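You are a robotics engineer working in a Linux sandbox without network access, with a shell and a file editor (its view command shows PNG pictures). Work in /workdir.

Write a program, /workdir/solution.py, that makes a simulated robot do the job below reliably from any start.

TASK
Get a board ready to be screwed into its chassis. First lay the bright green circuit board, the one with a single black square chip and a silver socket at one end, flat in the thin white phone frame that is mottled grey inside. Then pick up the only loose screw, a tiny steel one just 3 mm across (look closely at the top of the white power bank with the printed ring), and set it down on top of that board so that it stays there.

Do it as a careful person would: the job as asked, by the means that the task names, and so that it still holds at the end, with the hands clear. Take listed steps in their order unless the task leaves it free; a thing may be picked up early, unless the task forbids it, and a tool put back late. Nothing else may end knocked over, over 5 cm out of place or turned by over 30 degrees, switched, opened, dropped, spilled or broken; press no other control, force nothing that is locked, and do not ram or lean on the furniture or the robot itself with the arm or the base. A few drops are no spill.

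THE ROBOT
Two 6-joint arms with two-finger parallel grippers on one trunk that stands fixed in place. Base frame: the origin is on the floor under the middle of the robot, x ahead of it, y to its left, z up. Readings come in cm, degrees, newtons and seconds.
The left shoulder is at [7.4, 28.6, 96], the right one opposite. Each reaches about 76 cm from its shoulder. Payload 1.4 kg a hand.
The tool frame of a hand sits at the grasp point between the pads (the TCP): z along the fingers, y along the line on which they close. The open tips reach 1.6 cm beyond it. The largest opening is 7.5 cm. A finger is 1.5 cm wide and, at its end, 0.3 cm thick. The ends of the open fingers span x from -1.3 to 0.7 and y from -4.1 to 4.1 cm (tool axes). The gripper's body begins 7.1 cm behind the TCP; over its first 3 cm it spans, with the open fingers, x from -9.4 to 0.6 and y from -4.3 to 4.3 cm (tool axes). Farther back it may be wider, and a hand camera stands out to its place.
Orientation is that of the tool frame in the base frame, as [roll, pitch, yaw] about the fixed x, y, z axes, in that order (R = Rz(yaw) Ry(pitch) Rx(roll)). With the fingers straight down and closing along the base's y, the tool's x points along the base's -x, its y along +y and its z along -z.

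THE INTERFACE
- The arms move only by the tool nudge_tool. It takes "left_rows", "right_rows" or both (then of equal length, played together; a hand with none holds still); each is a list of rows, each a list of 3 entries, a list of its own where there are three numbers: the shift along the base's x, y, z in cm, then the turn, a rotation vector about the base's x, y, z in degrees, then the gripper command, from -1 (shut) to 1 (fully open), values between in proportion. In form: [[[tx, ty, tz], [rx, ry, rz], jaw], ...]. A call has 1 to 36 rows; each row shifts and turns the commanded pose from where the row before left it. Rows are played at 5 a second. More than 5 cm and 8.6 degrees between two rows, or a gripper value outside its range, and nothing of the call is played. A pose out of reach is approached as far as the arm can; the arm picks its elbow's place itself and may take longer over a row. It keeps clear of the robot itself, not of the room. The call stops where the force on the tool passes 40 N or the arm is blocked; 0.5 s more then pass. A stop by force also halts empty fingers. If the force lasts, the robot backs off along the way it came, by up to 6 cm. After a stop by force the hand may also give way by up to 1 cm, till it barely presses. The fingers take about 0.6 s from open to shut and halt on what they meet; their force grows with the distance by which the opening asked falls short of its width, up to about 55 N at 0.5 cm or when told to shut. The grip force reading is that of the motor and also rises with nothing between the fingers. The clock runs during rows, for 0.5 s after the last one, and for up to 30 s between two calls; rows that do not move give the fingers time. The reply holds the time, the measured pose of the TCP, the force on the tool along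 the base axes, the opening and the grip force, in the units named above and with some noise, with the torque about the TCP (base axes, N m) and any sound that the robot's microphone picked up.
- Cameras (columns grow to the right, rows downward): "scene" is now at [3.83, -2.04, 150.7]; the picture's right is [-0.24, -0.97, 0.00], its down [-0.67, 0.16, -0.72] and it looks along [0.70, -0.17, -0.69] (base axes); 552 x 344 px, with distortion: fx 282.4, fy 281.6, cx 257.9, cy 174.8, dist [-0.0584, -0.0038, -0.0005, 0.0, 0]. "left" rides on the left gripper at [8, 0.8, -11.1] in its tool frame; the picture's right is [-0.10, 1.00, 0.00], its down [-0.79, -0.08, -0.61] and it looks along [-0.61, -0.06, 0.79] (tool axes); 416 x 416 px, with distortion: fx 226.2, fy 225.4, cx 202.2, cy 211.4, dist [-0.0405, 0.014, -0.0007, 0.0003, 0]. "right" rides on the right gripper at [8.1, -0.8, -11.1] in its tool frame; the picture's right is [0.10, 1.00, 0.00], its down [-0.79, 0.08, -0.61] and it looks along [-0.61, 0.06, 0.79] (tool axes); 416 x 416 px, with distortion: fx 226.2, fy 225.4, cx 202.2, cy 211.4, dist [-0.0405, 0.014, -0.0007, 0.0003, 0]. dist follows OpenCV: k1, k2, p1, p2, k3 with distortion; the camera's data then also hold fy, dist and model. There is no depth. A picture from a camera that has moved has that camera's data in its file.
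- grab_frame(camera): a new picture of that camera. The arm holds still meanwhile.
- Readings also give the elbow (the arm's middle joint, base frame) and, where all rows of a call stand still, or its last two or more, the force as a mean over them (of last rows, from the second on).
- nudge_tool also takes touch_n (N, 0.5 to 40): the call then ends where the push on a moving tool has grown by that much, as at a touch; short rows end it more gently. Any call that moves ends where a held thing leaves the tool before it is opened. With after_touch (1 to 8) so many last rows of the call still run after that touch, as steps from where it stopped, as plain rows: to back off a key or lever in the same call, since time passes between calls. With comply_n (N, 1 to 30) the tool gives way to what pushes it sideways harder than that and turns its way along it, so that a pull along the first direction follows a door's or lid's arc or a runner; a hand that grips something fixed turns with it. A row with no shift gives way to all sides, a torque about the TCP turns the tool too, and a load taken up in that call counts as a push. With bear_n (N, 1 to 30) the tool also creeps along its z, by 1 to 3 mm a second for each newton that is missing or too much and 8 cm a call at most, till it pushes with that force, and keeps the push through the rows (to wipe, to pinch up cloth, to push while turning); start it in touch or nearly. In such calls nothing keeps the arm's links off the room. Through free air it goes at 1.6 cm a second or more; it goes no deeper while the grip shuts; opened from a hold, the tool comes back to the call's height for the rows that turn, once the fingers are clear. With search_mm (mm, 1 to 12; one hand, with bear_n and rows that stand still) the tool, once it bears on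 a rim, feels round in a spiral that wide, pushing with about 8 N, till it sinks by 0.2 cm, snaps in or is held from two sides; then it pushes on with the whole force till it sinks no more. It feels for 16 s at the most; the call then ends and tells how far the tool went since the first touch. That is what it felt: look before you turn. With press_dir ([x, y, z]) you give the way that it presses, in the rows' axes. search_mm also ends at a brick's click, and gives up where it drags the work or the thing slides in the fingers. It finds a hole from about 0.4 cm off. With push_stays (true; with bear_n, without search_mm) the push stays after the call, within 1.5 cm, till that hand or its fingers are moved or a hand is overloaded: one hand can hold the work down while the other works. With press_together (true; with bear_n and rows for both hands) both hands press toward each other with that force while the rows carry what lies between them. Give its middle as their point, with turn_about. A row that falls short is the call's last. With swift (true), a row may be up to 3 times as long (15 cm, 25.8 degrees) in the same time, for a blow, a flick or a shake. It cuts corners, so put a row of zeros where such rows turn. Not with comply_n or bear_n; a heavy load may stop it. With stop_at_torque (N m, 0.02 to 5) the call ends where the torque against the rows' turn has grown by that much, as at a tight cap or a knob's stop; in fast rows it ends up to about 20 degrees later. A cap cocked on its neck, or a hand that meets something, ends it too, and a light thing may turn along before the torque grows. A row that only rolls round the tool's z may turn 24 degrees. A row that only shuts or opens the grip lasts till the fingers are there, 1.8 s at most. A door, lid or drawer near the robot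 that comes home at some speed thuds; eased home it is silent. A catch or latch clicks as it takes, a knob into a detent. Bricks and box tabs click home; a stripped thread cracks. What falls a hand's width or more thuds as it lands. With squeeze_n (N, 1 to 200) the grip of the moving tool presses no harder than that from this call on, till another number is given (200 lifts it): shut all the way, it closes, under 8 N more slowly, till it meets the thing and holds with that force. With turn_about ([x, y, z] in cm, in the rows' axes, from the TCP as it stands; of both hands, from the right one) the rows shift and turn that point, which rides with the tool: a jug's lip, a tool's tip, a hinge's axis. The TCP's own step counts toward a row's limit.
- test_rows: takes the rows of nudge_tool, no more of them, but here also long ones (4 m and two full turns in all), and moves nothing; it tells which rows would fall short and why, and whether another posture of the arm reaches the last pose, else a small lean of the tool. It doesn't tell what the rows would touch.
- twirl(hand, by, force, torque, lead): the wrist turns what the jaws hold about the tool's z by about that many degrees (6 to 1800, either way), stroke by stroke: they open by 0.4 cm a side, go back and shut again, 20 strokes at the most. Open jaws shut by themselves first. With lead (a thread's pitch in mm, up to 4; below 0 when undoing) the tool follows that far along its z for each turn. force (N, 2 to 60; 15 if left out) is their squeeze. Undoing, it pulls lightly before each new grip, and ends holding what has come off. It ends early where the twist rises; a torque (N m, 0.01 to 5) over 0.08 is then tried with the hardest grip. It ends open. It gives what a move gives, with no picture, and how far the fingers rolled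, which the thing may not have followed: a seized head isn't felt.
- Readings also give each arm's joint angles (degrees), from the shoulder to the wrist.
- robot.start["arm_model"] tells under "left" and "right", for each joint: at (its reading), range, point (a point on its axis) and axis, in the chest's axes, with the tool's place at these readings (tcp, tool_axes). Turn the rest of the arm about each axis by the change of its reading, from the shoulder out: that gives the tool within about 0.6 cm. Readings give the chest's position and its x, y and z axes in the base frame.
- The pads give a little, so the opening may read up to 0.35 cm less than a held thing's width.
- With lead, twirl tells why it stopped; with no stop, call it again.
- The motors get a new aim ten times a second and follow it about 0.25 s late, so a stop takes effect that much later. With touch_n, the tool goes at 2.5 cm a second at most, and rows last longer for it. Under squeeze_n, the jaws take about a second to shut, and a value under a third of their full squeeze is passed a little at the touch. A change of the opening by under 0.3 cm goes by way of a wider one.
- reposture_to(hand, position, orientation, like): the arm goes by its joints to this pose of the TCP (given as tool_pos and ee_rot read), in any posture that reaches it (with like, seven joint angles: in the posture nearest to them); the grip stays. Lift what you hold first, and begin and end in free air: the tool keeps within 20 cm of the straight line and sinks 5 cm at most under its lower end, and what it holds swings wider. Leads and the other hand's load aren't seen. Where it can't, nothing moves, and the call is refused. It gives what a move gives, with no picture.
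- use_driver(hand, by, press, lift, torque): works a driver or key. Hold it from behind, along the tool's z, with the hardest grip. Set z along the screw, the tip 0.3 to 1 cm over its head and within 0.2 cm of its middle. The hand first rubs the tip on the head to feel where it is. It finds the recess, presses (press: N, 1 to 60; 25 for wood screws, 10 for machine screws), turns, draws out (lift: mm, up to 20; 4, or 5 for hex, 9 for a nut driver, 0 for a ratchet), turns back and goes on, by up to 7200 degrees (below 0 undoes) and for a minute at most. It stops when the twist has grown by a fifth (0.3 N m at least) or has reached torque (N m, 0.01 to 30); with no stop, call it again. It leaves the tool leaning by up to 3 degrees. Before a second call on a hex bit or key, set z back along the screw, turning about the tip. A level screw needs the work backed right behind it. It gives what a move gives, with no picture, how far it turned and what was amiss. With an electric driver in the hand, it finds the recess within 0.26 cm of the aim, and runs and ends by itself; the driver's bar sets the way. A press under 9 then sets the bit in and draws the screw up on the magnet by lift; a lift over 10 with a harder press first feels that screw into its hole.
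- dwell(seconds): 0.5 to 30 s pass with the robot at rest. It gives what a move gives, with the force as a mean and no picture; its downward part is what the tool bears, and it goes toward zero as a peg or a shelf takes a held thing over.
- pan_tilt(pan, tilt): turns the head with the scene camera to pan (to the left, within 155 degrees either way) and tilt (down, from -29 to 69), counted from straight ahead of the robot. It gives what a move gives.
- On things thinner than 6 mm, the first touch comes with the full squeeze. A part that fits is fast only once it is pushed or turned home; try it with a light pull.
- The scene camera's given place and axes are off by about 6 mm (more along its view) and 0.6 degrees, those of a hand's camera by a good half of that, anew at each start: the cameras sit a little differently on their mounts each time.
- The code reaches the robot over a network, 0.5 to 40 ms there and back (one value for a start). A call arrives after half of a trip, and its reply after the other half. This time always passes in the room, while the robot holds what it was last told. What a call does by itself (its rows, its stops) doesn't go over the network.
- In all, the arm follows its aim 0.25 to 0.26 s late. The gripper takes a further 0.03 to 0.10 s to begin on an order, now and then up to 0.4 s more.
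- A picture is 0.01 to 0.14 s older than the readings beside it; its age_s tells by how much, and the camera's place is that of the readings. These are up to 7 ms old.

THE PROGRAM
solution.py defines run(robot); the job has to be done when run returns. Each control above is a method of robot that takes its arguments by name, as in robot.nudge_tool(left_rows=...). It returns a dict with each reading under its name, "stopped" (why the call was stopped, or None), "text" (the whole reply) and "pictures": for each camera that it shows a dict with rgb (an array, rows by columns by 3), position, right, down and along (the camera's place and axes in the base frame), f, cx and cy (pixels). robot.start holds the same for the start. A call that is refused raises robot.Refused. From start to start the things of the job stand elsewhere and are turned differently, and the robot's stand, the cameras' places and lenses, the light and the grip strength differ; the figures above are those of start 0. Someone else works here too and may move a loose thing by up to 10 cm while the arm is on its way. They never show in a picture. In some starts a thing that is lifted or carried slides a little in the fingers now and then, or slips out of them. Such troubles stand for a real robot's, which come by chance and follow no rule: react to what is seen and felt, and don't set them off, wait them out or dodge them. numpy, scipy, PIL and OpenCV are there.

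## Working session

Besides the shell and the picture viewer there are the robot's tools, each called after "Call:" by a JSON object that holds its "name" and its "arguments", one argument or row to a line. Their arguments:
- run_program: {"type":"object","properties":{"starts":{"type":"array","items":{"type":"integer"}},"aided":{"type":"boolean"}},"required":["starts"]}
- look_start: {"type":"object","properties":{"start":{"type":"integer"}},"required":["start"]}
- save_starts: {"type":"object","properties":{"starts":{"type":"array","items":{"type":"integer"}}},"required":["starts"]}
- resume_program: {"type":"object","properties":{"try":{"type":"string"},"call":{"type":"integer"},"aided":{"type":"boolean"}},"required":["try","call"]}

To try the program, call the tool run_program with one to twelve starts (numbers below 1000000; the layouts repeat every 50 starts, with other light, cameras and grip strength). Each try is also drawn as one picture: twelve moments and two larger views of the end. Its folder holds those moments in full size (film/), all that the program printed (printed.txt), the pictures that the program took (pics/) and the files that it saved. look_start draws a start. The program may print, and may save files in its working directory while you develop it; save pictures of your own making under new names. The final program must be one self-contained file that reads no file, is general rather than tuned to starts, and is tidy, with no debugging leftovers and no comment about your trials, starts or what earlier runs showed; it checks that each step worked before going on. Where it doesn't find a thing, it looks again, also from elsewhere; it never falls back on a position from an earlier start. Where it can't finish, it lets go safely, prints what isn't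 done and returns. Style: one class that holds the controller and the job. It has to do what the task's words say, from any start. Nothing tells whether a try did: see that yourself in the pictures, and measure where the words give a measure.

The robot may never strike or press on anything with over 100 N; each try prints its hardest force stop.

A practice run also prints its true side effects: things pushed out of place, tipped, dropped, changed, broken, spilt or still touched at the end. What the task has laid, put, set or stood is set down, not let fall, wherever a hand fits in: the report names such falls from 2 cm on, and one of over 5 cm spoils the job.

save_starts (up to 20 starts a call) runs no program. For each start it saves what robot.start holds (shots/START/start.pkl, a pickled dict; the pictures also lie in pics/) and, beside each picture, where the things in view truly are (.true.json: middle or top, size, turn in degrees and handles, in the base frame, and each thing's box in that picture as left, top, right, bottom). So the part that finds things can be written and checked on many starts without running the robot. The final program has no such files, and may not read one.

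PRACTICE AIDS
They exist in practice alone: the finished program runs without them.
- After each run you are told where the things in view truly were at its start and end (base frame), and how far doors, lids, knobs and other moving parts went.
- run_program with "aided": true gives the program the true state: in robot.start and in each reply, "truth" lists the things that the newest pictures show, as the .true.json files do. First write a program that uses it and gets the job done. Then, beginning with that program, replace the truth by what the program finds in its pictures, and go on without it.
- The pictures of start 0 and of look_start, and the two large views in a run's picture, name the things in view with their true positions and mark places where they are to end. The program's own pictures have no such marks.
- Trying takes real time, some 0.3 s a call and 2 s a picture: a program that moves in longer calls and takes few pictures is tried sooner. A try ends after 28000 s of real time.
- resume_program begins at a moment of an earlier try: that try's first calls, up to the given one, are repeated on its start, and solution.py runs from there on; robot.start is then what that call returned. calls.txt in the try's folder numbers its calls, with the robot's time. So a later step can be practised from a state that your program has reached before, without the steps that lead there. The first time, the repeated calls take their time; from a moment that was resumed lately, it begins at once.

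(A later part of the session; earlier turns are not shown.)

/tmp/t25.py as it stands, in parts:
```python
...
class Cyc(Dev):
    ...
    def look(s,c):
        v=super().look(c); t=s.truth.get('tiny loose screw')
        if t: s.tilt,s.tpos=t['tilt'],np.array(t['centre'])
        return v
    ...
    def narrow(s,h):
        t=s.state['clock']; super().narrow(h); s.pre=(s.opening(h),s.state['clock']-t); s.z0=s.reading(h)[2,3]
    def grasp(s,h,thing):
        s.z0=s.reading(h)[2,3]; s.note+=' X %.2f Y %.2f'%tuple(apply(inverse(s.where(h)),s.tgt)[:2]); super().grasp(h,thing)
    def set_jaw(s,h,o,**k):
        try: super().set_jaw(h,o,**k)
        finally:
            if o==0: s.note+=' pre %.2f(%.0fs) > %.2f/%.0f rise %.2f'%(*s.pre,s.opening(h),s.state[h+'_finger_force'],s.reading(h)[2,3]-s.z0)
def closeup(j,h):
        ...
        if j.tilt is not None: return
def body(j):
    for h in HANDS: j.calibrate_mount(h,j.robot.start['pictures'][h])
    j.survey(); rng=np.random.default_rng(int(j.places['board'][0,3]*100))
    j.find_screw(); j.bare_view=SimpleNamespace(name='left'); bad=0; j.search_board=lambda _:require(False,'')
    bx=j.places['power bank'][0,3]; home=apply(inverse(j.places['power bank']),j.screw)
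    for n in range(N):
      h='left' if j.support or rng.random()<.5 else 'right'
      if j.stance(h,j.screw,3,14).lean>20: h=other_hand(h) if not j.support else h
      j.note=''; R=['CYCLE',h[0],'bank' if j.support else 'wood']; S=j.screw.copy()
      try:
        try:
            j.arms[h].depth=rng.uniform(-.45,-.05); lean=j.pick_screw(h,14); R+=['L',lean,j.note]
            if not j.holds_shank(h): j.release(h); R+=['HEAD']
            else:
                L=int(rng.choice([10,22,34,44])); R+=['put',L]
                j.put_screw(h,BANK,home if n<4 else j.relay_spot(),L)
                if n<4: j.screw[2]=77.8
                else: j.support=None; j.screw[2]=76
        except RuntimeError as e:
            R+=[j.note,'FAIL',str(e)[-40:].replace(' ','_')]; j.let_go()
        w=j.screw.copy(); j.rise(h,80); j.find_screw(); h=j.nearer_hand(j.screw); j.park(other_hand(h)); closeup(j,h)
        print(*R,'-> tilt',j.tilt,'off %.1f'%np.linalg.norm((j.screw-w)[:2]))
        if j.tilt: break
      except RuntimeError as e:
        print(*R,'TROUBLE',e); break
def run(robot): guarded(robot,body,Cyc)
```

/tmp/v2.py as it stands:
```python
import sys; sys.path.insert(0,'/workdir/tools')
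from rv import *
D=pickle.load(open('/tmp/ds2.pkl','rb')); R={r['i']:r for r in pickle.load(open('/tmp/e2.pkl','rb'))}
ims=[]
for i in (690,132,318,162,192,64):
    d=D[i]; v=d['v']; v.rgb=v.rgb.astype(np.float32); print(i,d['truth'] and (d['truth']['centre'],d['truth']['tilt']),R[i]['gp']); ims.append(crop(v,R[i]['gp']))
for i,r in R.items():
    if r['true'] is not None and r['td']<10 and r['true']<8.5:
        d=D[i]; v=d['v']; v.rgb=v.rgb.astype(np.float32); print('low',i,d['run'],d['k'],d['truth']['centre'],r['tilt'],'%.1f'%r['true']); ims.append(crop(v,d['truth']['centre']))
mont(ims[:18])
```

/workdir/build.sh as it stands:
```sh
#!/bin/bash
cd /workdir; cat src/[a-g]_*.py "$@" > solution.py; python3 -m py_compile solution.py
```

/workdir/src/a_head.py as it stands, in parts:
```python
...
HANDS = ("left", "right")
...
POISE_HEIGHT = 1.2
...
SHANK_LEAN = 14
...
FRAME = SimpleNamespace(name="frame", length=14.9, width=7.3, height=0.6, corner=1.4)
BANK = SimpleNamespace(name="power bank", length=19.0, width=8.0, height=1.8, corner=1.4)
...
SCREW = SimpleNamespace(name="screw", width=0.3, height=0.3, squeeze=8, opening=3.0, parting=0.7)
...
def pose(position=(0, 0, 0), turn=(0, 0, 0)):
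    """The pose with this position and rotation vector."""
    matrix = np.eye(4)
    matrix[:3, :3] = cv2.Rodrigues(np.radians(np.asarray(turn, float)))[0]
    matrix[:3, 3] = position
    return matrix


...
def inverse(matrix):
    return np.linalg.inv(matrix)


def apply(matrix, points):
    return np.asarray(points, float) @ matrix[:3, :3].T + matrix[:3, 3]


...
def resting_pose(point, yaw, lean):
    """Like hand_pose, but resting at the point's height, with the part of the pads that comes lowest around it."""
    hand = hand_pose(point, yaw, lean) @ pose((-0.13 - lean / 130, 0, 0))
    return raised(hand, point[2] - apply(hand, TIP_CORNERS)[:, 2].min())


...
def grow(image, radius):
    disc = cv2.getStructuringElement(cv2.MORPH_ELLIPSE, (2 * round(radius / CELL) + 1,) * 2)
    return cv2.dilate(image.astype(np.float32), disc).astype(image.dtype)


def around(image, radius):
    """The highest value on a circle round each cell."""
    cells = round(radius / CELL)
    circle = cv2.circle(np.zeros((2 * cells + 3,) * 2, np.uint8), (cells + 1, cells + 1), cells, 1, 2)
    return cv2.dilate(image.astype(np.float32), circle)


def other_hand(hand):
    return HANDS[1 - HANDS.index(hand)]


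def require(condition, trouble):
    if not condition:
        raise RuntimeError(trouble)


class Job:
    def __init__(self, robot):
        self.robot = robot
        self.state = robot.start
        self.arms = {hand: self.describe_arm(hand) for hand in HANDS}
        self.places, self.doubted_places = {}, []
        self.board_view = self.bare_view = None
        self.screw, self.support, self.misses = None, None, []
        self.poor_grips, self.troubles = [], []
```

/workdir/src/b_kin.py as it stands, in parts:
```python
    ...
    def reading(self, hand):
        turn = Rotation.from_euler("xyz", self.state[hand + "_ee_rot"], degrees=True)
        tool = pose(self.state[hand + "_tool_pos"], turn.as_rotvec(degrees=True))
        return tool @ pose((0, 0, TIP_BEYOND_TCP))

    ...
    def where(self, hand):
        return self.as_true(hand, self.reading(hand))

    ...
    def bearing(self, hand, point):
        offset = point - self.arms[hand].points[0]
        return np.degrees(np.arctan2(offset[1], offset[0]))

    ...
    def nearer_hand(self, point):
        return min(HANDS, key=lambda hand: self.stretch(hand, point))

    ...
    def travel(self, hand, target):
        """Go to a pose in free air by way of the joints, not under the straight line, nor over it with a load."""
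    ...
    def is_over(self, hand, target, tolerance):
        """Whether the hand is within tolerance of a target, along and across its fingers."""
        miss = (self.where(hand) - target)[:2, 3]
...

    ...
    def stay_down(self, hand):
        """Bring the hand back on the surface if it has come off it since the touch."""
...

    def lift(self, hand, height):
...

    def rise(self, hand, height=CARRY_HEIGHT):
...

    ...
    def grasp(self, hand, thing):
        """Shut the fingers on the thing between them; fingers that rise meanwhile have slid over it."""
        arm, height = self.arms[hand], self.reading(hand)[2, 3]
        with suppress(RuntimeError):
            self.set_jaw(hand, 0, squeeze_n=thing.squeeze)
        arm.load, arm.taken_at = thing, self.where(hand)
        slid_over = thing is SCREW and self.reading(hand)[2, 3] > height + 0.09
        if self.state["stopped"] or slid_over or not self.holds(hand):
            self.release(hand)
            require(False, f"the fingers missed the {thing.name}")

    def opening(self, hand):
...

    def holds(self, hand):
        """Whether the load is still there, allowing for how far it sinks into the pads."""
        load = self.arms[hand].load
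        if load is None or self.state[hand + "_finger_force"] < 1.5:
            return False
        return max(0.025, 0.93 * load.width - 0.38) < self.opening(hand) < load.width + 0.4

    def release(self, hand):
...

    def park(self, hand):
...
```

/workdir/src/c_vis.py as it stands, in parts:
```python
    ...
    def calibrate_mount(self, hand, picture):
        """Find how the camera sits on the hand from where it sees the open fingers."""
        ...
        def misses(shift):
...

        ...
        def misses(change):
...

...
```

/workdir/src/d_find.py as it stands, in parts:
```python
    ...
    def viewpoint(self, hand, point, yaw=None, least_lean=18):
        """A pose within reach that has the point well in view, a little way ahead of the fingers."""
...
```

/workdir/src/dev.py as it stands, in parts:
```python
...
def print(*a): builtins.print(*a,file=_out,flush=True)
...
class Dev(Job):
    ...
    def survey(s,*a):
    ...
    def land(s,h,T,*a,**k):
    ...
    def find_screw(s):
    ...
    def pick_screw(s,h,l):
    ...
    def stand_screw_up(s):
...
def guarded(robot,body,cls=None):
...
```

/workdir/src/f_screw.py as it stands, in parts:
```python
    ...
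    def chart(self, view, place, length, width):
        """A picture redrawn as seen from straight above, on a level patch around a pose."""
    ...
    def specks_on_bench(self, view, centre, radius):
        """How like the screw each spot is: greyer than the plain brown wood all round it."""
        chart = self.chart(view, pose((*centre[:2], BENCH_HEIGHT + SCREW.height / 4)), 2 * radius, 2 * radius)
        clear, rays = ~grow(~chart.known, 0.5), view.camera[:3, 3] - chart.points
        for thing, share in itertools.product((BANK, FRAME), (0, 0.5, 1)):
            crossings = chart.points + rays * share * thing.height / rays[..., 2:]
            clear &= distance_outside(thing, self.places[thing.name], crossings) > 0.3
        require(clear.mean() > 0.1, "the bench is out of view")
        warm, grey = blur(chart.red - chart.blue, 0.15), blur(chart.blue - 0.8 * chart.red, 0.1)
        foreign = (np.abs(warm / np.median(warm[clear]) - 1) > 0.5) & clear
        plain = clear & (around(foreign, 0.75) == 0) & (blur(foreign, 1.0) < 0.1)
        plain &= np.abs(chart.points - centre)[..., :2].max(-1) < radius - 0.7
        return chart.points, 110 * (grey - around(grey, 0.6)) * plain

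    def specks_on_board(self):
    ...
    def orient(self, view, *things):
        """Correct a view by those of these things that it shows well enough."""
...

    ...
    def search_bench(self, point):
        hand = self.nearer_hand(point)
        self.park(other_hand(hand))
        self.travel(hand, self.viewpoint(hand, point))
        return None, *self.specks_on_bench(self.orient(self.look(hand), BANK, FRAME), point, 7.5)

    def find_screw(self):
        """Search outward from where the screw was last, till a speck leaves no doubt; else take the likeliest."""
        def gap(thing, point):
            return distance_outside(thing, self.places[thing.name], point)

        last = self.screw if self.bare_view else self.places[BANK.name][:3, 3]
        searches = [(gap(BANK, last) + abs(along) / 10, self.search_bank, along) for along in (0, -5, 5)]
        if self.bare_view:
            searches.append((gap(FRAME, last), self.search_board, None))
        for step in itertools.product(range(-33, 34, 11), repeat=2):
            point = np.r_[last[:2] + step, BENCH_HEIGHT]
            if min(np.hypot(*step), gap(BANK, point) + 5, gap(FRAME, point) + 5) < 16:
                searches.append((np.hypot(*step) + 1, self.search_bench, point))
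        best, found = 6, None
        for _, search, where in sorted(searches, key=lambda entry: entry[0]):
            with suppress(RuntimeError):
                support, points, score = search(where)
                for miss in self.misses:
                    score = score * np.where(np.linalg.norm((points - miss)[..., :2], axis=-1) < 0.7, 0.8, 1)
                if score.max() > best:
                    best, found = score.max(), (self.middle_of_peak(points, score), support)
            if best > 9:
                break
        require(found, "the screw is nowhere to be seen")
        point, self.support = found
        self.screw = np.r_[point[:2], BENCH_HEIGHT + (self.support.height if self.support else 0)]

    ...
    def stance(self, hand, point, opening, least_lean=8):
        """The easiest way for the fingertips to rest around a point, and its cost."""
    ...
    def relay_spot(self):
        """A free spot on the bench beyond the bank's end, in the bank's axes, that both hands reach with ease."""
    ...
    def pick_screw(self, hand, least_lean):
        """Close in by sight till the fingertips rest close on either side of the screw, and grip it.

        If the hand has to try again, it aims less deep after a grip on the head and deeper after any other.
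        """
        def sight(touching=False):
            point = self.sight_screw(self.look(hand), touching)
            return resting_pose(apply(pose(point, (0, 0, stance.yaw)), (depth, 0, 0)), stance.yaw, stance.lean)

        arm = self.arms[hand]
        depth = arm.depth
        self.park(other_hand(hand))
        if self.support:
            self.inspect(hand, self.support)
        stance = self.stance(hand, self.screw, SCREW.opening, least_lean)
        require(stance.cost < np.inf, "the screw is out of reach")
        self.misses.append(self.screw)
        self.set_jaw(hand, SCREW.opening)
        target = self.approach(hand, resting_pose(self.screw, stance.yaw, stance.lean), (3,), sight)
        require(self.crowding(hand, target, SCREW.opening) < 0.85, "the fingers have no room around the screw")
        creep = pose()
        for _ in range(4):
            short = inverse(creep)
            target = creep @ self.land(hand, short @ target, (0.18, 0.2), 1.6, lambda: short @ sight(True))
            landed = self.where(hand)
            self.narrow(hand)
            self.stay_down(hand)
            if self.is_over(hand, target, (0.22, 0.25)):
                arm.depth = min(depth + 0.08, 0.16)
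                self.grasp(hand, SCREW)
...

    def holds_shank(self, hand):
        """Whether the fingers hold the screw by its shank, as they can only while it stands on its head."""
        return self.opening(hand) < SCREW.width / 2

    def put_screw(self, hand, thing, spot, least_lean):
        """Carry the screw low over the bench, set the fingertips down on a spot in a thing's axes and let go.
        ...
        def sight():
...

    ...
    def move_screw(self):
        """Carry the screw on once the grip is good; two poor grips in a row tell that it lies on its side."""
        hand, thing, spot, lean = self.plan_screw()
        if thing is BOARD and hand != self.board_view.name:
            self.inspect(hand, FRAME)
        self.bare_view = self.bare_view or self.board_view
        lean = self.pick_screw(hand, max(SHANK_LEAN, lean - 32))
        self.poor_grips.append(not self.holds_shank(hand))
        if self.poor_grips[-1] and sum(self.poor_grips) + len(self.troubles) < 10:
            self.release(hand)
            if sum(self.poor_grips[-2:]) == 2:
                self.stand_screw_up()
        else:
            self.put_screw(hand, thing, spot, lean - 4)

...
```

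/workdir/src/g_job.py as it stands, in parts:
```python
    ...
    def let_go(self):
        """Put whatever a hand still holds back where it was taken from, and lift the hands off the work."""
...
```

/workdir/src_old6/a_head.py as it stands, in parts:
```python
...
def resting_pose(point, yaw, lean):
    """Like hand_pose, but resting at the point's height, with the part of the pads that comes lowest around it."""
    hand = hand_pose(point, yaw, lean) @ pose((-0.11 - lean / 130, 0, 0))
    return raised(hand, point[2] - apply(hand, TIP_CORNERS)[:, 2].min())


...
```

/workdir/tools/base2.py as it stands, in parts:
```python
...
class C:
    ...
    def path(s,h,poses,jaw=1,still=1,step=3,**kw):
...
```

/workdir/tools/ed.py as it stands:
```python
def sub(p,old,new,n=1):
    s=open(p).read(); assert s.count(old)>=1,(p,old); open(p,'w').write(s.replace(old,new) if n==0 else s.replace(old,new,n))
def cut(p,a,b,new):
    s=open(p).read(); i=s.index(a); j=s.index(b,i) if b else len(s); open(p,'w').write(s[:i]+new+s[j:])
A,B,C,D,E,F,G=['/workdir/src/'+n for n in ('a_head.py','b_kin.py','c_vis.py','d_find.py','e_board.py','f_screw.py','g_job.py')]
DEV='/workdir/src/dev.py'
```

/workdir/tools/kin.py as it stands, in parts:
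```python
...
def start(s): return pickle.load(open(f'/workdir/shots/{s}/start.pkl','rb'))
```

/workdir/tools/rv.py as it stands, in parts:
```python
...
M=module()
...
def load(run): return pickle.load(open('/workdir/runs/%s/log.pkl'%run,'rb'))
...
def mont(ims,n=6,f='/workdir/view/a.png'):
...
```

View /workdir/view/a.png

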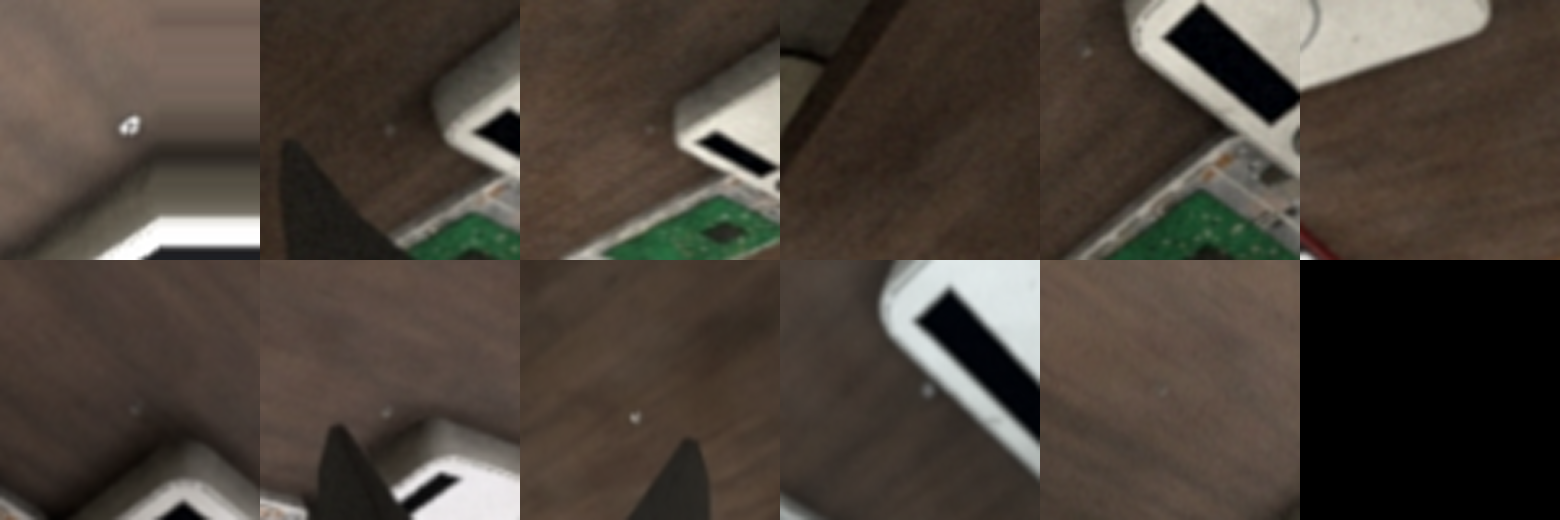

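```bash
cd /workdir && python3 - <<'E'
exec(open('tools/ed.py').read())
sub(F,'''        clear, rays = ~grow(~chart.known, 0.5), view.camera[:3, 3] - chart.points
''','''        clear, rays = ~grow(~chart.known, 0.35), view.camera[:3, 3] - chart.points
''')
sub(F,'''crossings) > 0.3''','''crossings) > 0.25''')
sub(F,'''        return chart.points, 110 * (grey - around(grey, 0.6)) * plain
''','''        return chart.points, 110 * (grey - around(np.where(clear, grey, grey[clear].min()), 0.6)) * plain
''')
E
python3 /tmp/e2.py 12 2; python3 /tmp/v2.py
```

```text
465 ghost [ 4.   8.2 11.  13.3 20.  60.6]
up 0 3 21 [ 9.9 12.4 12.5 19.1 26.7 29.7]
up 3 7 2 [ 2.7  4.2  5.7 10.1 17.5 24.9]
up 7 10 2 [17.7 18.2 18.7 20.4 23.1 25.8]
up 10 20 25 [ 0.   0.   0.2  0.6  1.  10.1]
tipped 0 3 18 [ 5.8  6.6  8.5 11.2 13.2 15.2]
tipped 3 7 1 [14.6 14.6 14.6 14.6 14.6 14.6]
tipped 7 10 9 [ 5.7  6.7  7.7  8.6 10.8 12.2]
tipped 10 20 64 [0.  0.  0.1 0.5 1.2 9.4]
G 98 049_start71 114 60.6 [39.4 13.7] 13.8
G 426 049_start76 127 28.6 [45.  -7.5] 15.0
G 808 063_start164 76 28.4 [51.7 -8.9] 9.6
G 770 051_start87 30 23.0 [58.2  3.9] 7.3
G 192 049_start71 296 22.1 [45.6  0.6] 5.1
G 904 064_start174 80 21.5 [56.6 -6.5] 10.2
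G 494 049_start77 17 20.8 [53.3  3.4] 13.1
G 260 049_start71 403 20.2 [47.4 20.3] 9.8
G 368 049_start72 84 19.2 [39.7 10.1] 8.9
G 778 052_start100 31 17.7 [58.3  2.9] 13.0
G 894 064_start174 64 16.2 [52.9  2.2] 11.9
G 634 049_start80 22 15.8 [53.   2.2] 9.2
G 240 049_start71 374 15.0 [40.7  0.8] 10.3
G 364 049_start72 80 14.9 [41.6  8.6] 8.8
G 892 064_start174 41 14.7 [53.2  2.2] 12.4
G 180 049_start71 276 14.6 [40.7  0.9] 10.9
G 164 049_start71 239 14.1 [40.7  0.9] 11.1
G 270 049_start71 422 14.0 [40.7  0.8] 10.4
G 54 049_start70 19 13.3 [48.8  7.9] 13.1
G 134 049_start71 191 13.2 [40.8  0.8] 11.2
690 ([46.7, -0.1, 76.1], 0) [ 60.75758733 -11.21417893  76.075     ]
132 ([39.4, -0.9, 76.1], 115) [ 34.90298937 -10.88536154  76.075     ]
318 ([39.4, -0.9, 76.1], 115) [40.42995284  0.82677902 76.075     ]
162 ([39.4, -0.9, 76.1], 115) [33.75133386 -5.79790937 76.075     ]
192 ([39.4, -0.9, 76.1], 115) [45.63390609  0.58522529 76.075     ]
64 ([39.4, -0.9, 76.1], 115) [49.24840104 18.99522006 76.075     ]
low 100 049_start71 122 [39.4, -0.9, 76.1] 115 6.7
low 102 049_start71 129 [39.4, -0.9, 76.1] 115 8.2
low 346 049_start72 47 [38.4, -0.1, 76.1] 116 5.7
low 638 049_start80 46 [46.7, -0.1, 76.1] 0 2.7
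low 894 064_start174 64 [44.4, -5.8, 76.1] 115 5.8
```

```bash
cd /workdir && python3 - <<'E'
exec(open('tools/ed.py').read())
sub(F,'''~grow(~chart.known, 0.35), view''','''~grow(~chart.known, 0.5), view''')
sub(F,'''110 * (grey - around(np.where(clear, grey, grey[clear].min()), 0.6)) * plain''','''110 * (grey - np.minimum(around(grey, 0.35), around(grey, 0.6))) * plain''')
E
python3 /tmp/e2.py 12 2; cat > /tmp/v3.py <<'E'
import sys; sys.path.insert(0,'/workdir/tools')
from rv import *
D=pickle.load(open('/tmp/ds2.pkl','rb')); J=M.Job.__new__(M.Job); ims=[]
for i in map(int,sys.argv[1:]):
    d=D[i]; v=d['v']; v.rgb=v.rgb.astype(np.float32); v.free=v.free.astype(np.float32); J.places=d['places']; c=np.array(d['truth']['centre'])
    P,S=J.specks_on_bench(v,c,4); ch=J.chart(v,M.pose((*c[:2],76.075)),8,8)
    ims+=[cv2.resize(ch.rgb.clip(0,255).astype(np.uint8)[...,::-1],(320,320)),cv2.resize(cv2.applyColorMap(np.where(S==0,0,S*10+100).clip(0,255).astype(np.uint8),cv2.COLORMAP_JET),(320,320))]; print(i,S.max())
mont(ims,4)
E
python3 /tmp/v3.py 346 638 100 894
```

```text
465 ghost [ 2.2  3.   3.8  4.2  6.1 11.7]
up 0 3 21 [ 9.9 12.4 12.5 19.1 26.7 29.7]
up 3 7 2 [ 1.   2.5  4.1  8.8 16.6 24.5]
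up 7 10 2 [17.7 18.2 18.7 20.4 23.1 25.8]
up 10 20 25 [ 0.   0.   0.2  0.7  1.  10.1]
tipped 0 3 18 [ 5.8  6.6  8.5 11.2 13.2 15.2]
tipped 3 7 1 [14.6 14.6 14.6 14.6 14.6 14.6]
tipped 7 10 9 [ 5.7  6.7  7.7  8.6 10.8 12.2]
tipped 10 20 64 [0.  0.1 0.4 0.6 1.8 9.4]
G 318 049_start71 497 11.7 [40.4  0.8] 14.4
G 122 049_start71 170 10.8 [40.3  0.9] 15.4
G 288 049_start71 449 8.8 [40.3  0.9] 14.4
G 58 049_start71 44 7.9 [39.5  1.7] 7.6
G 228 049_start71 351 7.8 [40.4  0.9] 14.8
G 198 049_start71 303 7.5 [40.4  0.9] 14.9
G 106 049_start71 133 6.7 [40.3  0.9] 15.0
G 162 049_start71 237 6.3 [33.8 -5.8] 8.2
G 192 049_start71 296 5.6 [43.9 -0.2] 3.5
G 152 049_start71 218 5.4 [40.4  0.8] 15.2
G 132 049_start71 189 4.9 [30.  -2.5] 2.7
G 748 050_start87 34 4.8 [70.4 -2.7] 7.6
G 866 064_start170 84 4.8 [26.2  9. ] 9.2
G 328 049_start72 25 4.4 [27.3  8.9] 9.1
G 250 049_start71 384 4.4 [54.  18.6] 4.1
G 200 049_start71 305 4.3 [60.5 13.4] 9.5
G 150 049_start71 216 4.2 [62.2 -7.8] 13.4
G 196 049_start71 301 4.2 [56.1 -8.9] 10.2
G 208 049_start71 322 4.2 [29.4 -7.6] 8.3
G 878 064_start170 96 4.2 [ 65.2 -12.7] 6.4
346 26.416426
638 1.1906296
100 6.7217155
894 5.760898
```

View /workdir/view/a.png

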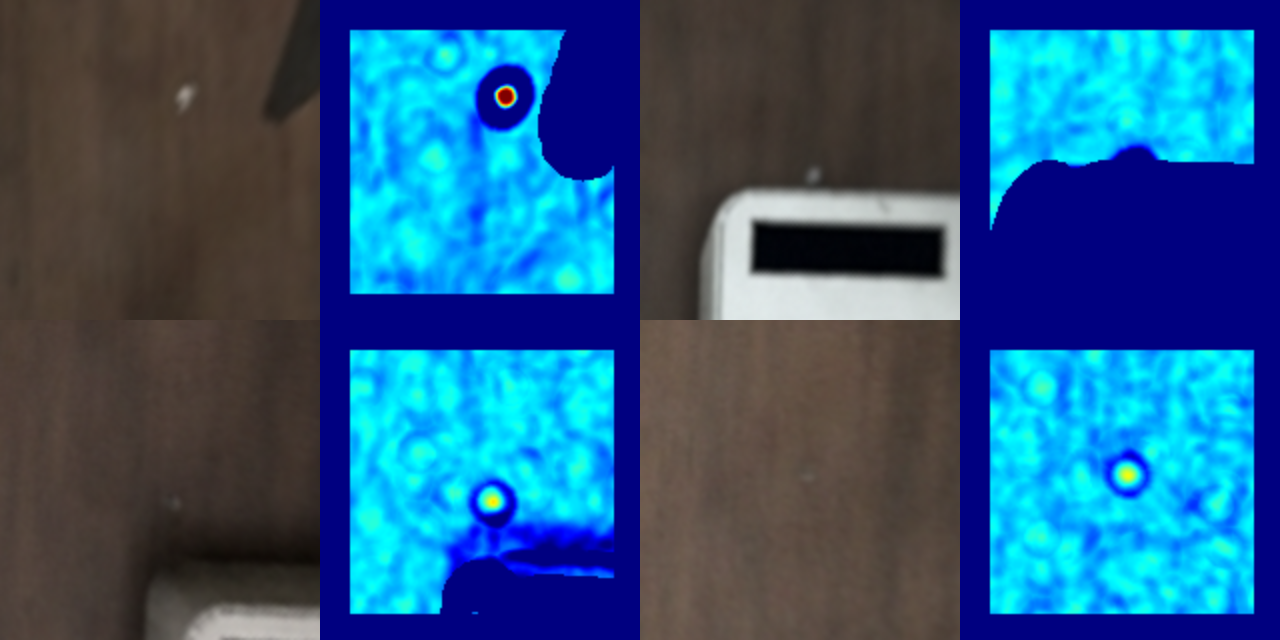

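```bash
cd /workdir && python3 - <<'E'
exec(open('tools/ed.py').read())
sub(F,'''        self.travel(hand, self.viewpoint(hand, point))
        return None, *self.specks_on_bench(self.orient(self.look(hand), BANK, FRAME), point, 7.5)
''','''        facing = self.bearing(hand, point) + (0, 45, -45)[self.vain_searches % 3]
        self.travel(hand, self.viewpoint(hand, point, facing))
        return None, *self.specks_on_bench(self.orient(self.look(hand), BANK, FRAME), point, 10)
''')
sub(F,'''        best, found = 6, None
''','''        best, found = 6 if self.vain_searches == 0 else 5, None
''')
sub(F,'''        require(found, "the screw is nowhere to be seen")
''','''        self.vain_searches += found is None
        require(found, "the screw is nowhere to be seen")
''')
sub(A,'''        self.screw, self.support, self.misses = None, None, []
''','''        self.screw, self.support, self.misses, self.vain_searches = None, None, [], 0
''')
sub(A,'''(-0.13 - lean / 130, 0, 0)''','''(-0.11 - lean / 130, 0, 0)''')
sub(B,'''        slid_over = thing is SCREW and self.reading(hand)[2, 3] > height + 0.09
''','''        slid_over = thing is SCREW and (self.reading(hand)[2, 3] > height + 0.09 or self.opening(hand) < 0.025)
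''')
sub(B,'''        return max(0.025, 0.93 * load.width - 0.38) < self.opening''','''        return 0.93 * load.width - 0.38 < self.opening''')
sub(B,'''fingers that rise meanwhile have slid over it.''','''fingers that rise meanwhile, or meet, have slid over it.''')
cut(F,'''        creep = pose()
''','''    def holds_shank''','''        creep = pose(apply(pose(turn=(0, 0, stance.yaw)), (0.1, 0, 0)))
        for _ in range(5):
            short = inverse(creep)
            target = creep @ self.land(hand, short @ target, (0.18, 0.2), 1.6, lambda: short @ sight(True))
            landed = self.where(hand)
            self.narrow(hand)
            self.stay_down(hand)
            if self.is_over(hand, target, (0.16, 0.25)):
                arm.depth = min(depth + 0.04, 0.12)
                self.grasp(hand, SCREW)
                arm.depth = depth if self.holds_shank(hand) else max(depth - 0.08, -0.16)
                self.misses.pop()
                return stance.lean
            creep = pose((self.where(hand) - landed + creep)[:3, 3] * [0.5, 0.5, 0])
            self.set_jaw(hand, SCREW.opening)
            self.lift(hand, POISE_HEIGHT)
        require(False, "the fingers keep creeping away from the screw")

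''')
sub(F,'''and deeper after any other.''','''and deeper after a miss.''')
sub(F,'''max(SHANK_LEAN, lean - 32)''','''max(SHANK_LEAN, lean - 24)''')
s=open('/tmp/t25.py').read()
i=s.index('def body(j):')
s=s[:i]+'''def body(j):
    for h in HANDS: j.calibrate_mount(h,j.robot.start['pictures'][h])
    j.survey(); rng=np.random.default_rng(int(j.places['board'][0,3]*100))
    j.find_screw(); j.bare_view=SimpleNamespace(name='left'); bad=0; j.search_board=lambda _:require(False,'')
    home=apply(inverse(j.places['power bank']),j.screw); done=0
    for n in range(N):
      h='left' if j.support or rng.random()<.6 else 'right'
      if j.stance(h,j.screw,3,14).lean>20: h=other_hand(h) if not j.support else h
      j.note=''; R=['CYCLE',h[0],'bank' if j.support else 'wood']; S=j.screw.copy()
      try:
        try:
            if j.tilt:
                j.poor_grips.append(True); R+=['STAND',sum(j.poor_grips)%2]; j.stand_screw_up(); R+=[j.note]
            else:
              L0=int(rng.choice([14,20,22])); R+=['L0',L0]; lean=j.pick_screw(h,L0); R+=['L',lean,j.note]
              if not j.holds_shank(h): j.release(h); R+=['HEAD']
              else:
                L=min(46,lean+24); R+=['put',L]; done+=1
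                if done==5: R+=['DROP']; j.rise(h); j.travel(h,resting_pose(apply(j.places['power bank'],j.relay_spot())+[0,0,.7],j.bearing(h,j.screw),46)); j.screw=np.r_[j.where(h)[:2,3],76]; j.support=None; j.release(h)
                else:
                  j.put_screw(h,BANK,home if done<4 else j.relay_spot(),L)
                  if done<4: j.screw[2]=77.8
                  else: j.support=None; j.screw[2]=76
        except RuntimeError as e:
            R+=[j.note,'FAIL',str(e)[-40:].replace(' ','_')]; j.let_go()
        w=j.screw.copy(); j.rise(h,80)
        try: j.find_screw()
        except RuntimeError: R+=['SEARCH2']; j.find_screw()
        h=j.nearer_hand(j.screw); j.park(other_hand(h)); closeup(j,h)
        print(*R,'-> tilt',j.tilt,'off %.1f'%np.linalg.norm((j.screw-w)[:2]))
        if j.tilt is None and 'STAND' in R: j.tilt=1
      except RuntimeError as e:
        print(*R,'TROUBLE',e); break
def run(robot): guarded(robot,body,Cyc)
'''
open('/tmp/t26.py','w').write(s)
E
./build.sh src/dev.py /tmp/t26.py
```

```text
(no output)
```

Call:
{"name": "run_program", "arguments": {
  "starts": [178,179,180,181,182,183,184,185],
  "aided": true
}}

```text
start 178: the program ran to its end; ended at 1585 s after 1003 calls; force stops 0; side effects: none; picture: runs/065_start178/film.png
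truly, at the start (base frame, cm): charging board middle [43.9, -26.6, 76.3], turned 20.0 degrees; white phone frame middle [60.8, -11.9, 76.3], turned -158.0 degrees; wireless power bank middle [47.9, 10.0, 76.9], turned 0.0 degrees; power bank button middle [50.4, 1.9, 77.9], slid to -0.0 (shut 0.0, open 0.2); red opened phone middle [68.5, 2.0, 76.4], turned -90.0 degrees
truly, at the end (base frame, cm): charging board middle [43.9, -26.6, 76.3], turned 20.0 degrees; white phone frame middle [60.8, -11.9, 76.3], turned -158.0 degrees; tiny loose screw middle [41.9, -1.0, 76.1], turned -156.0 degrees; power bank button middle [50.3, 2.1, 77.9], slid to -0.0 (shut 0.0, open 0.2); wireless power bank middle [47.9, 10.2, 76.9], turned -1.0 degrees; red opened phone middle [68.5, 2.0, 76.4], turned -90.0 degrees; hot plate dial middle [83.5, -12.8, 78.8], turned to -50.0 degrees (shut -50.0, open 50.0); gold back cover middle [83.0, 10.5, 76.3], turned -4.0 degrees; screen hot plate middle [90.0, -7.0, 79.6], turned -90.0 degrees
truly, parts that move: power bank button slides from 0 (shut) to 2 (open) mm: -0 at the start, -0 to -0 on the way, -0 at the end; hot plate power button slides from 0 (shut) to 2 (open) mm: -0 at the start, -0 to -0 on the way, -0 at the end; hot plate dial turns from -50 (shut) to 50 (open) degrees: -50 at the start, -50 to -50 on the way, -50 at the end

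start 179: the program ran to its end; ended at 345 s after 249 calls; force stops 0; side effects: none; picture: runs/065_start179/film.png
truly, at the start (base frame, cm): charging board middle [46.3, -14.5, 76.3], turned 179.0 degrees; white phone frame middle [64.1, -10.8, 76.3], turned -9.0 degrees; wireless power bank middle [52.9, 10.0, 76.9], turned 0.0 degrees; power bank button middle [55.4, 1.9, 77.9], slid to -0.0 (shut 0.0, open 0.2); red opened phone middle [73.5, 2.0, 76.4], turned -90.0 degrees
truly, at the end (base frame, cm): charging board middle [46.3, -14.5, 76.3], turned 179.0 degrees; white phone frame middle [64.1, -10.8, 76.3], turned -9.0 degrees; wireless power bank middle [52.9, 9.8, 76.9], turned 0.0 degrees; power bank button middle [55.4, 1.7, 77.9], slid to -0.0 (shut 0.0, open 0.2); red opened phone middle [73.5, 2.0, 76.4], turned -90.0 degrees; gold back cover middle [88.0, 10.5, 76.3], turned -4.0 degrees; hot plate power button middle [89.3, -0.2, 79.1], slid to -0.0 (shut 0.0, open 0.2); dark grey phone middle [92.0, 28.4, 76.9], turned 13.0 degrees; beige rag middle [94.9, 22.3, 77.0], its own corners [[86.3, 25.9, 76.3], [89.9, 14.7, 76.2], [102.4, 19.5, 76.6], [100.2, 29.7, 76.8]], 73% lying open; hot plate dial middle [88.5, -12.8, 78.8], turned to -50.0 degrees (shut -50.0, open 50.0); thin grey flex strip middle [92.0, 35.0, 76.3], turned -16.0 degrees; green precision screwdriver middle [92.5, 37.1, 77.0], turned -6.0 degrees; screen hot plate middle [95.0, -7.0, 79.6], turned -90.0 degrees; black sensor piece middle [96.0, 34.8, 76.3], turned 36.0 degrees; yellow precision screwdriver middle [92.1, 41.5, 77.0], turned -156.0 degrees
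truly, parts that move: power bank button slides from 0 (shut) to 2 (open) mm: -0 at the start, -0 to -0 on the way, -0 at the end; hot plate power button slides from 0 (shut) to 2 (open) mm: -0 at the start, -0 to -0 on the way, -0 at the end; hot plate dial turns from -50 (shut) to 50 (open) degrees: -50 at the start, -50 to -50 on the way, -50 at the end

start 180: the program ran to its end; ended at 778 s after 557 calls; force stops 0; side effects: loose screw was dragged, not carried; picture: runs/065_start180/film.png
truly, at the start (base frame, cm): charging board middle [44.9, -29.5, 76.3], turned 121.0 degrees; white phone frame middle [53.0, -9.2, 76.3], turned -173.0 degrees; wireless power bank middle [47.9, 10.0, 76.9], turned 0.0 degrees; power bank button middle [50.4, 1.9, 77.9], slid to -0.0 (shut 0.0, open 0.2)
truly, at the end (base frame, cm): charging board middle [44.9, -29.5, 76.3], turned 121.0 degrees; white phone frame middle [53.0, -9.2, 76.3], turned -173.0 degrees; tiny loose screw middle [50.4, 2.9, 77.9], turned -89.0 degrees; power bank button middle [50.8, 1.6, 77.9], slid to -0.0 (shut 0.0, open 0.2); wireless power bank middle [48.1, 9.7, 76.9], turned 1.0 degrees; red opened phone middle [68.5, 2.0, 76.4], turned -90.0 degrees; hot plate power button middle [84.3, -0.2, 79.1], slid to -0.0 (shut 0.0, open 0.2); gold back cover middle [83.0, 10.5, 76.3], turned -4.0 degrees; hot plate dial middle [83.5, -12.8, 78.8], turned to -50.0 degrees (shut -50.0, open 50.0); screen hot plate middle [90.0, -7.0, 79.6], turned -90.0 degrees; beige rag middle [89.9, 22.4, 77.0], its own corners [[81.3, 25.9, 76.3], [84.9, 14.7, 76.2], [97.4, 19.5, 76.6], [95.2, 29.7, 76.8]], 73% lying open; dark grey phone middle [87.0, 28.4, 76.9], turned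 13.0 degrees; battery charger middle [87.5, -30.0, 77.4], turned -90.0 degrees; charger lid middle [88.7, -29.9, 79.3], turned to -0.0 degrees (shut 0.0, open 105.0)
truly, parts that move: power bank button slides from 0 (shut) to 2 (open) mm: -0 at the start, -0 to -0 on the way, -0 at the end; hot plate dial turns from -50 (shut) to 50 (open) degrees: -50 at the start, -50 to -50 on the way, -50 at the end; hot plate power button slides from 0 (shut) to 2 (open) mm: -0 at the start, -0 to -0 on the way, -0 at the end; charger lid turns from 0 (shut) to 105 (open) degrees: -0 at the start, -0 to -0 on the way, -0 at the end

start 181: the program ran to its end; ended at 1358 s after 802 calls; force stops 0; side effects: none; picture: runs/065_start181/film.png
truly, at the start (base frame, cm): charging board middle [40.1, -16.1, 76.3], turned 1.0 degrees; white phone frame middle [57.7, -8.0, 76.3], turned -169.0 degrees; wireless power bank middle [42.9, 10.0, 76.9], turned 0.0 degrees; power bank button middle [45.4, 1.9, 77.9], slid to -0.0 (shut 0.0, open 0.2); red opened phone middle [63.5, 2.0, 76.4], turned -90.0 degrees
truly, at the end (base frame, cm): charging board middle [40.1, -16.1, 76.3], turned 1.0 degrees; white phone frame middle [57.7, -8.0, 76.3], turned -169.0 degrees; tiny loose screw middle [43.9, 12.1, 77.9], turned -89.0 degrees; wireless power bank middle [43.1, 10.3, 76.9], turned 0.0 degrees; power bank button middle [45.5, 2.2, 77.9], slid to -0.0 (shut 0.0, open 0.2); red opened phone middle [63.5, 2.0, 76.4], turned -90.0 degrees; gold back cover middle [78.0, 10.5, 76.3], turned -4.0 degrees; hot plate power button middle [79.3, -0.2, 79.1], slid to -0.0 (shut 0.0, open 0.2); hot plate dial middle [78.5, -12.8, 78.8], turned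 to -50.0 degrees (shut -50.0, open 50.0); dark grey phone middle [82.0, 28.4, 76.9], turned 13.0 degrees; beige rag middle [84.9, 22.3, 77.0], its own corners [[76.3, 25.9, 76.3], [79.9, 14.7, 76.2], [92.4, 19.5, 76.6], [90.2, 29.7, 76.8]], 73% lying open; yellow tester screwdriver middle [75.8, 42.1, 76.9], turned 40.0 degrees; screen hot plate middle [85.0, -7.0, 79.6], turned -90.0 degrees; green precision screwdriver middle [82.5, 37.1, 77.0], turned -6.0 degrees; green lens cloth middle [89.9, 26.4, 76.4], its own corners [[87.0, 29.7, 76.3], [87.8, 22.8, 76.4], [88.0, 22.3, 76.5], [86.9, 29.2, 76.4]], 56% lying open
truly, parts that move: power bank button slides from 0 (shut) to 2 (open) mm: -0 at the start, -0 to -0 on the way, -0 at the end; hot plate dial turns from -50 (shut) to 50 (open) degrees: -50 at the start, -50 to -50 on the way, -50 at the end; hot plate power button slides from 0 (shut) to 2 (open) mm: -0 at the start, -0 to -0 on the way, -0 at the end

start 182: the program ran to its end; ended at 1325 s after 778 calls; force stops 0; side effects: none; picture: runs/065_start182/film.png
truly, at the start (base frame, cm): charging board middle [49.2, -20.9, 76.3], turned -121.0 degrees; white phone frame middle [66.7, -10.3, 76.3], turned -6.0 degrees; wireless power bank middle [52.9, 15.0, 76.9], turned 0.0 degrees; power bank button middle [55.4, 6.9, 77.9], slid to -0.0 (shut 0.0, open 0.2)
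truly, at the end (base frame, cm): charging board middle [49.2, -20.9, 76.3], turned -121.0 degrees; white phone frame middle [66.7, -10.3, 76.3], turned -6.0 degrees; tiny loose screw middle [45.6, 0.5, 76.1], turned -80.0 degrees; power bank button middle [55.4, 6.7, 77.9], slid to -0.0 (shut 0.0, open 0.2); wireless power bank middle [52.9, 14.8, 76.9], turned 0.0 degrees; red opened phone middle [73.5, 7.0, 76.4], turned -90.0 degrees; hot plate dial middle [88.5, -7.8, 78.8], turned to -50.0 degrees (shut -50.0, open 50.0); hot plate power button middle [89.3, 4.8, 79.1], slid to -0.0 (shut 0.0, open 0.2); gold back cover middle [88.0, 15.5, 76.3], turned -4.0 degrees; screen hot plate middle [95.0, -2.0, 79.6], turned -90.0 degrees
truly, parts that move: power bank button slides from 0 (shut) to 2 (open) mm: -0 at the start, -0 to -0 on the way, -0 at the end; hot plate dial turns from -50 (shut) to 50 (open) degrees: -50 at the start, -50 to -50 on the way, -50 at the end; hot plate power button slides from 0 (shut) to 2 (open) mm: -0 at the start, -0 to -0 on the way, -0 at the end; charger power button slides from 0 (shut) to 2 (open) mm: -0 at the start, -0 to -0 on the way, -0 at the end; charger lid turns from 0 (shut) to 105 (open) degrees: -0 at the start, -0 to -0 on the way, -0 at the end

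start 183: the program ran to its end; ended at 857 s after 591 calls; force stops 0; side effects: none; picture: runs/065_start183/film.png
truly, at the start (base frame, cm): charging board middle [39.7, -22.0, 76.3], turned 89.0 degrees; white phone frame middle [47.7, -6.1, 76.3], turned 22.0 degrees; power bank button middle [50.4, 6.9, 77.9], slid to -0.0 (shut 0.0, open 0.2); wireless power bank middle [47.9, 15.0, 76.9], turned 0.0 degrees; red opened phone middle [68.5, 7.0, 76.4], turned -90.0 degrees
truly, at the end (base frame, cm): charging board middle [39.7, -22.0, 76.3], turned 89.0 degrees; white phone frame middle [47.7, -6.1, 76.3], turned 22.0 degrees; tiny loose screw middle [49.0, 16.4, 77.9], turned -15.0 degrees; wireless power bank middle [48.4, 14.8, 76.9], turned -2.0 degrees; power bank button middle [50.7, 6.6, 77.9], slid to -0.0 (shut 0.0, open 0.2); red opened phone middle [68.5, 7.0, 76.4], turned -90.0 degrees; gold back cover middle [83.0, 15.5, 76.3], turned -4.0 degrees; hot plate power button middle [84.3, 4.8, 79.1], slid to -0.0 (shut 0.0, open 0.2); hot plate dial middle [83.5, -7.8, 78.8], turned to -50.0 degrees (shut -50.0, open 50.0); dark grey phone middle [87.0, 33.4, 76.9], turned 13.0 degrees; beige rag middle [89.9, 27.3, 77.0], its own corners [[81.3, 30.9, 76.3], [84.9, 19.7, 76.2], [97.4, 24.5, 76.6], [95.2, 34.7, 76.8]], 73% lying open; yellow tester screwdriver middle [80.8, 47.1, 76.9], turned 40.0 degrees; screen hot plate middle [90.0, -2.0, 79.6], turned -90.0 degrees; green precision screwdriver middle [87.5, 42.1, 77.0], turned -6.0 degrees; green lens cloth middle [94.9, 31.4, 76.4], its own corners [[92.0, 34.7, 76.3], [92.8, 27.8, 76.4], [93.0, 27.3, 76.5], [91.9, 34.2, 76.4]], 56% lying open
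truly, parts that move: power bank button slides from 0 (shut) to 2 (open) mm: -0 at the start, -0 to -0 on the way, -0 at the end; hot plate power button slides from 0 (shut) to 2 (open) mm: -0 at the start, -0 to -0 on the way, -0 at the end; hot plate dial turns from -50 (shut) to 50 (open) degrees: -50 at the start, -50 to -50 on the way, -50 at the end

start 184: the program ran to its end; ended at 968 s after 584 calls; force stops 1, the hardest at 40 N; side effects: loose screw tipped; picture: runs/065_start184/film.png
truly, at the start (base frame, cm): charging board middle [45.4, -20.0, 76.3], turned 54.0 degrees; white phone frame middle [59.3, -0.8, 76.3], turned -165.0 degrees; power bank button middle [45.4, 11.9, 77.9], slid to -0.0 (shut 0.0, open 0.2); wireless power bank middle [42.9, 20.0, 76.9], turned 0.0 degrees; red opened phone middle [63.5, 12.0, 76.4], turned -90.0 degrees
truly, at the end (base frame, cm): charging board middle [45.4, -20.0, 76.3], turned 54.0 degrees; white phone frame middle [59.3, -0.8, 76.3], turned -165.0 degrees; tiny loose screw middle [36.1, -1.4, 76.1], turned 162.0 degrees; power bank button middle [45.5, 11.8, 77.9], slid to -0.0 (shut 0.0, open 0.2); wireless power bank middle [43.0, 19.9, 76.9], turned 0.0 degrees; red opened phone middle [63.5, 12.0, 76.4], turned -90.0 degrees; hot plate dial middle [78.5, -2.8, 78.8], turned to -50.0 degrees (shut -50.0, open 50.0); hot plate power button middle [79.3, 9.8, 79.1], slid to -0.0 (shut 0.0, open 0.2); gold back cover middle [78.0, 20.5, 76.3], turned -4.0 degrees; screen hot plate middle [85.0, 3.0, 79.6], turned -90.0 degrees
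truly, parts that move: power bank button slides from 0 (shut) to 2 (open) mm: -0 at the start, -0 to -0 on the way, -0 at the end; hot plate dial turns from -50 (shut) to 50 (open) degrees: -50 at the start, -50 to -50 on the way, -50 at the end; hot plate power button slides from 0 (shut) to 2 (open) mm: -0 at the start, -0 to -0 on the way, -0 at the end; charger power button slides from 0 (shut) to 2 (open) mm: -0 at the start, -0 to -0 on the way, -0 at the end; charger lid turns from 0 (shut) to 105 (open) degrees: -0 at the start, -0 to -0 on the way, -0 at the end; alcohol spray bottle trigger turns from 0 (shut) to 20 (open) degrees: -0 at the start, -0 to -0 on the way, -0 at the end

start 185: the program ran to its end; ended at 794 s after 507 calls; force stops 0; side effects: none; picture: runs/065_start185/film.png
truly, at the start (base frame, cm): charging board middle [33.9, -26.2, 76.3], turned -77.0 degrees; white phone frame middle [58.6, -11.3, 76.3], turned -78.0 degrees; power bank button middle [45.4, 6.9, 77.9], slid to -0.0 (shut 0.0, open 0.2); wireless power bank middle [42.9, 15.0, 76.9], turned 0.0 degrees; red opened phone middle [63.5, 7.0, 76.4], turned -90.0 degrees
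truly, at the end (base frame, cm): charging board middle [33.9, -26.2, 76.3], turned -77.0 degrees; white phone frame middle [58.6, -11.3, 76.3], turned -78.0 degrees; tiny loose screw middle [37.6, -0.7, 76.1], turned 161.0 degrees; power bank button middle [45.4, 6.8, 77.9], slid to -0.0 (shut 0.0, open 0.2); wireless power bank middle [42.9, 14.9, 76.9], turned 0.0 degrees; red opened phone middle [63.5, 7.0, 76.4], turned -90.0 degrees; hot plate power button middle [79.3, 4.8, 79.1], slid to -0.0 (shut 0.0, open 0.2); hot plate dial middle [78.5, -7.8, 78.8], turned to -50.0 degrees (shut -50.0, open 50.0); gold back cover middle [78.0, 15.5, 76.3], turned -4.0 degrees; screen hot plate middle [85.0, -2.0, 79.6], turned -90.0 degrees
truly, parts that move: power bank button slides from 0 (shut) to 2 (open) mm: -0 at the start, -0 to -0 on the way, -0 at the end; hot plate dial turns from -50 (shut) to 50 (open) degrees: -50 at the start, -50 to -50 on the way, -50 at the end; hot plate power button slides from 0 (shut) to 2 (open) mm: -0 at the start, -0 to -0 on the way, -0 at the end
```

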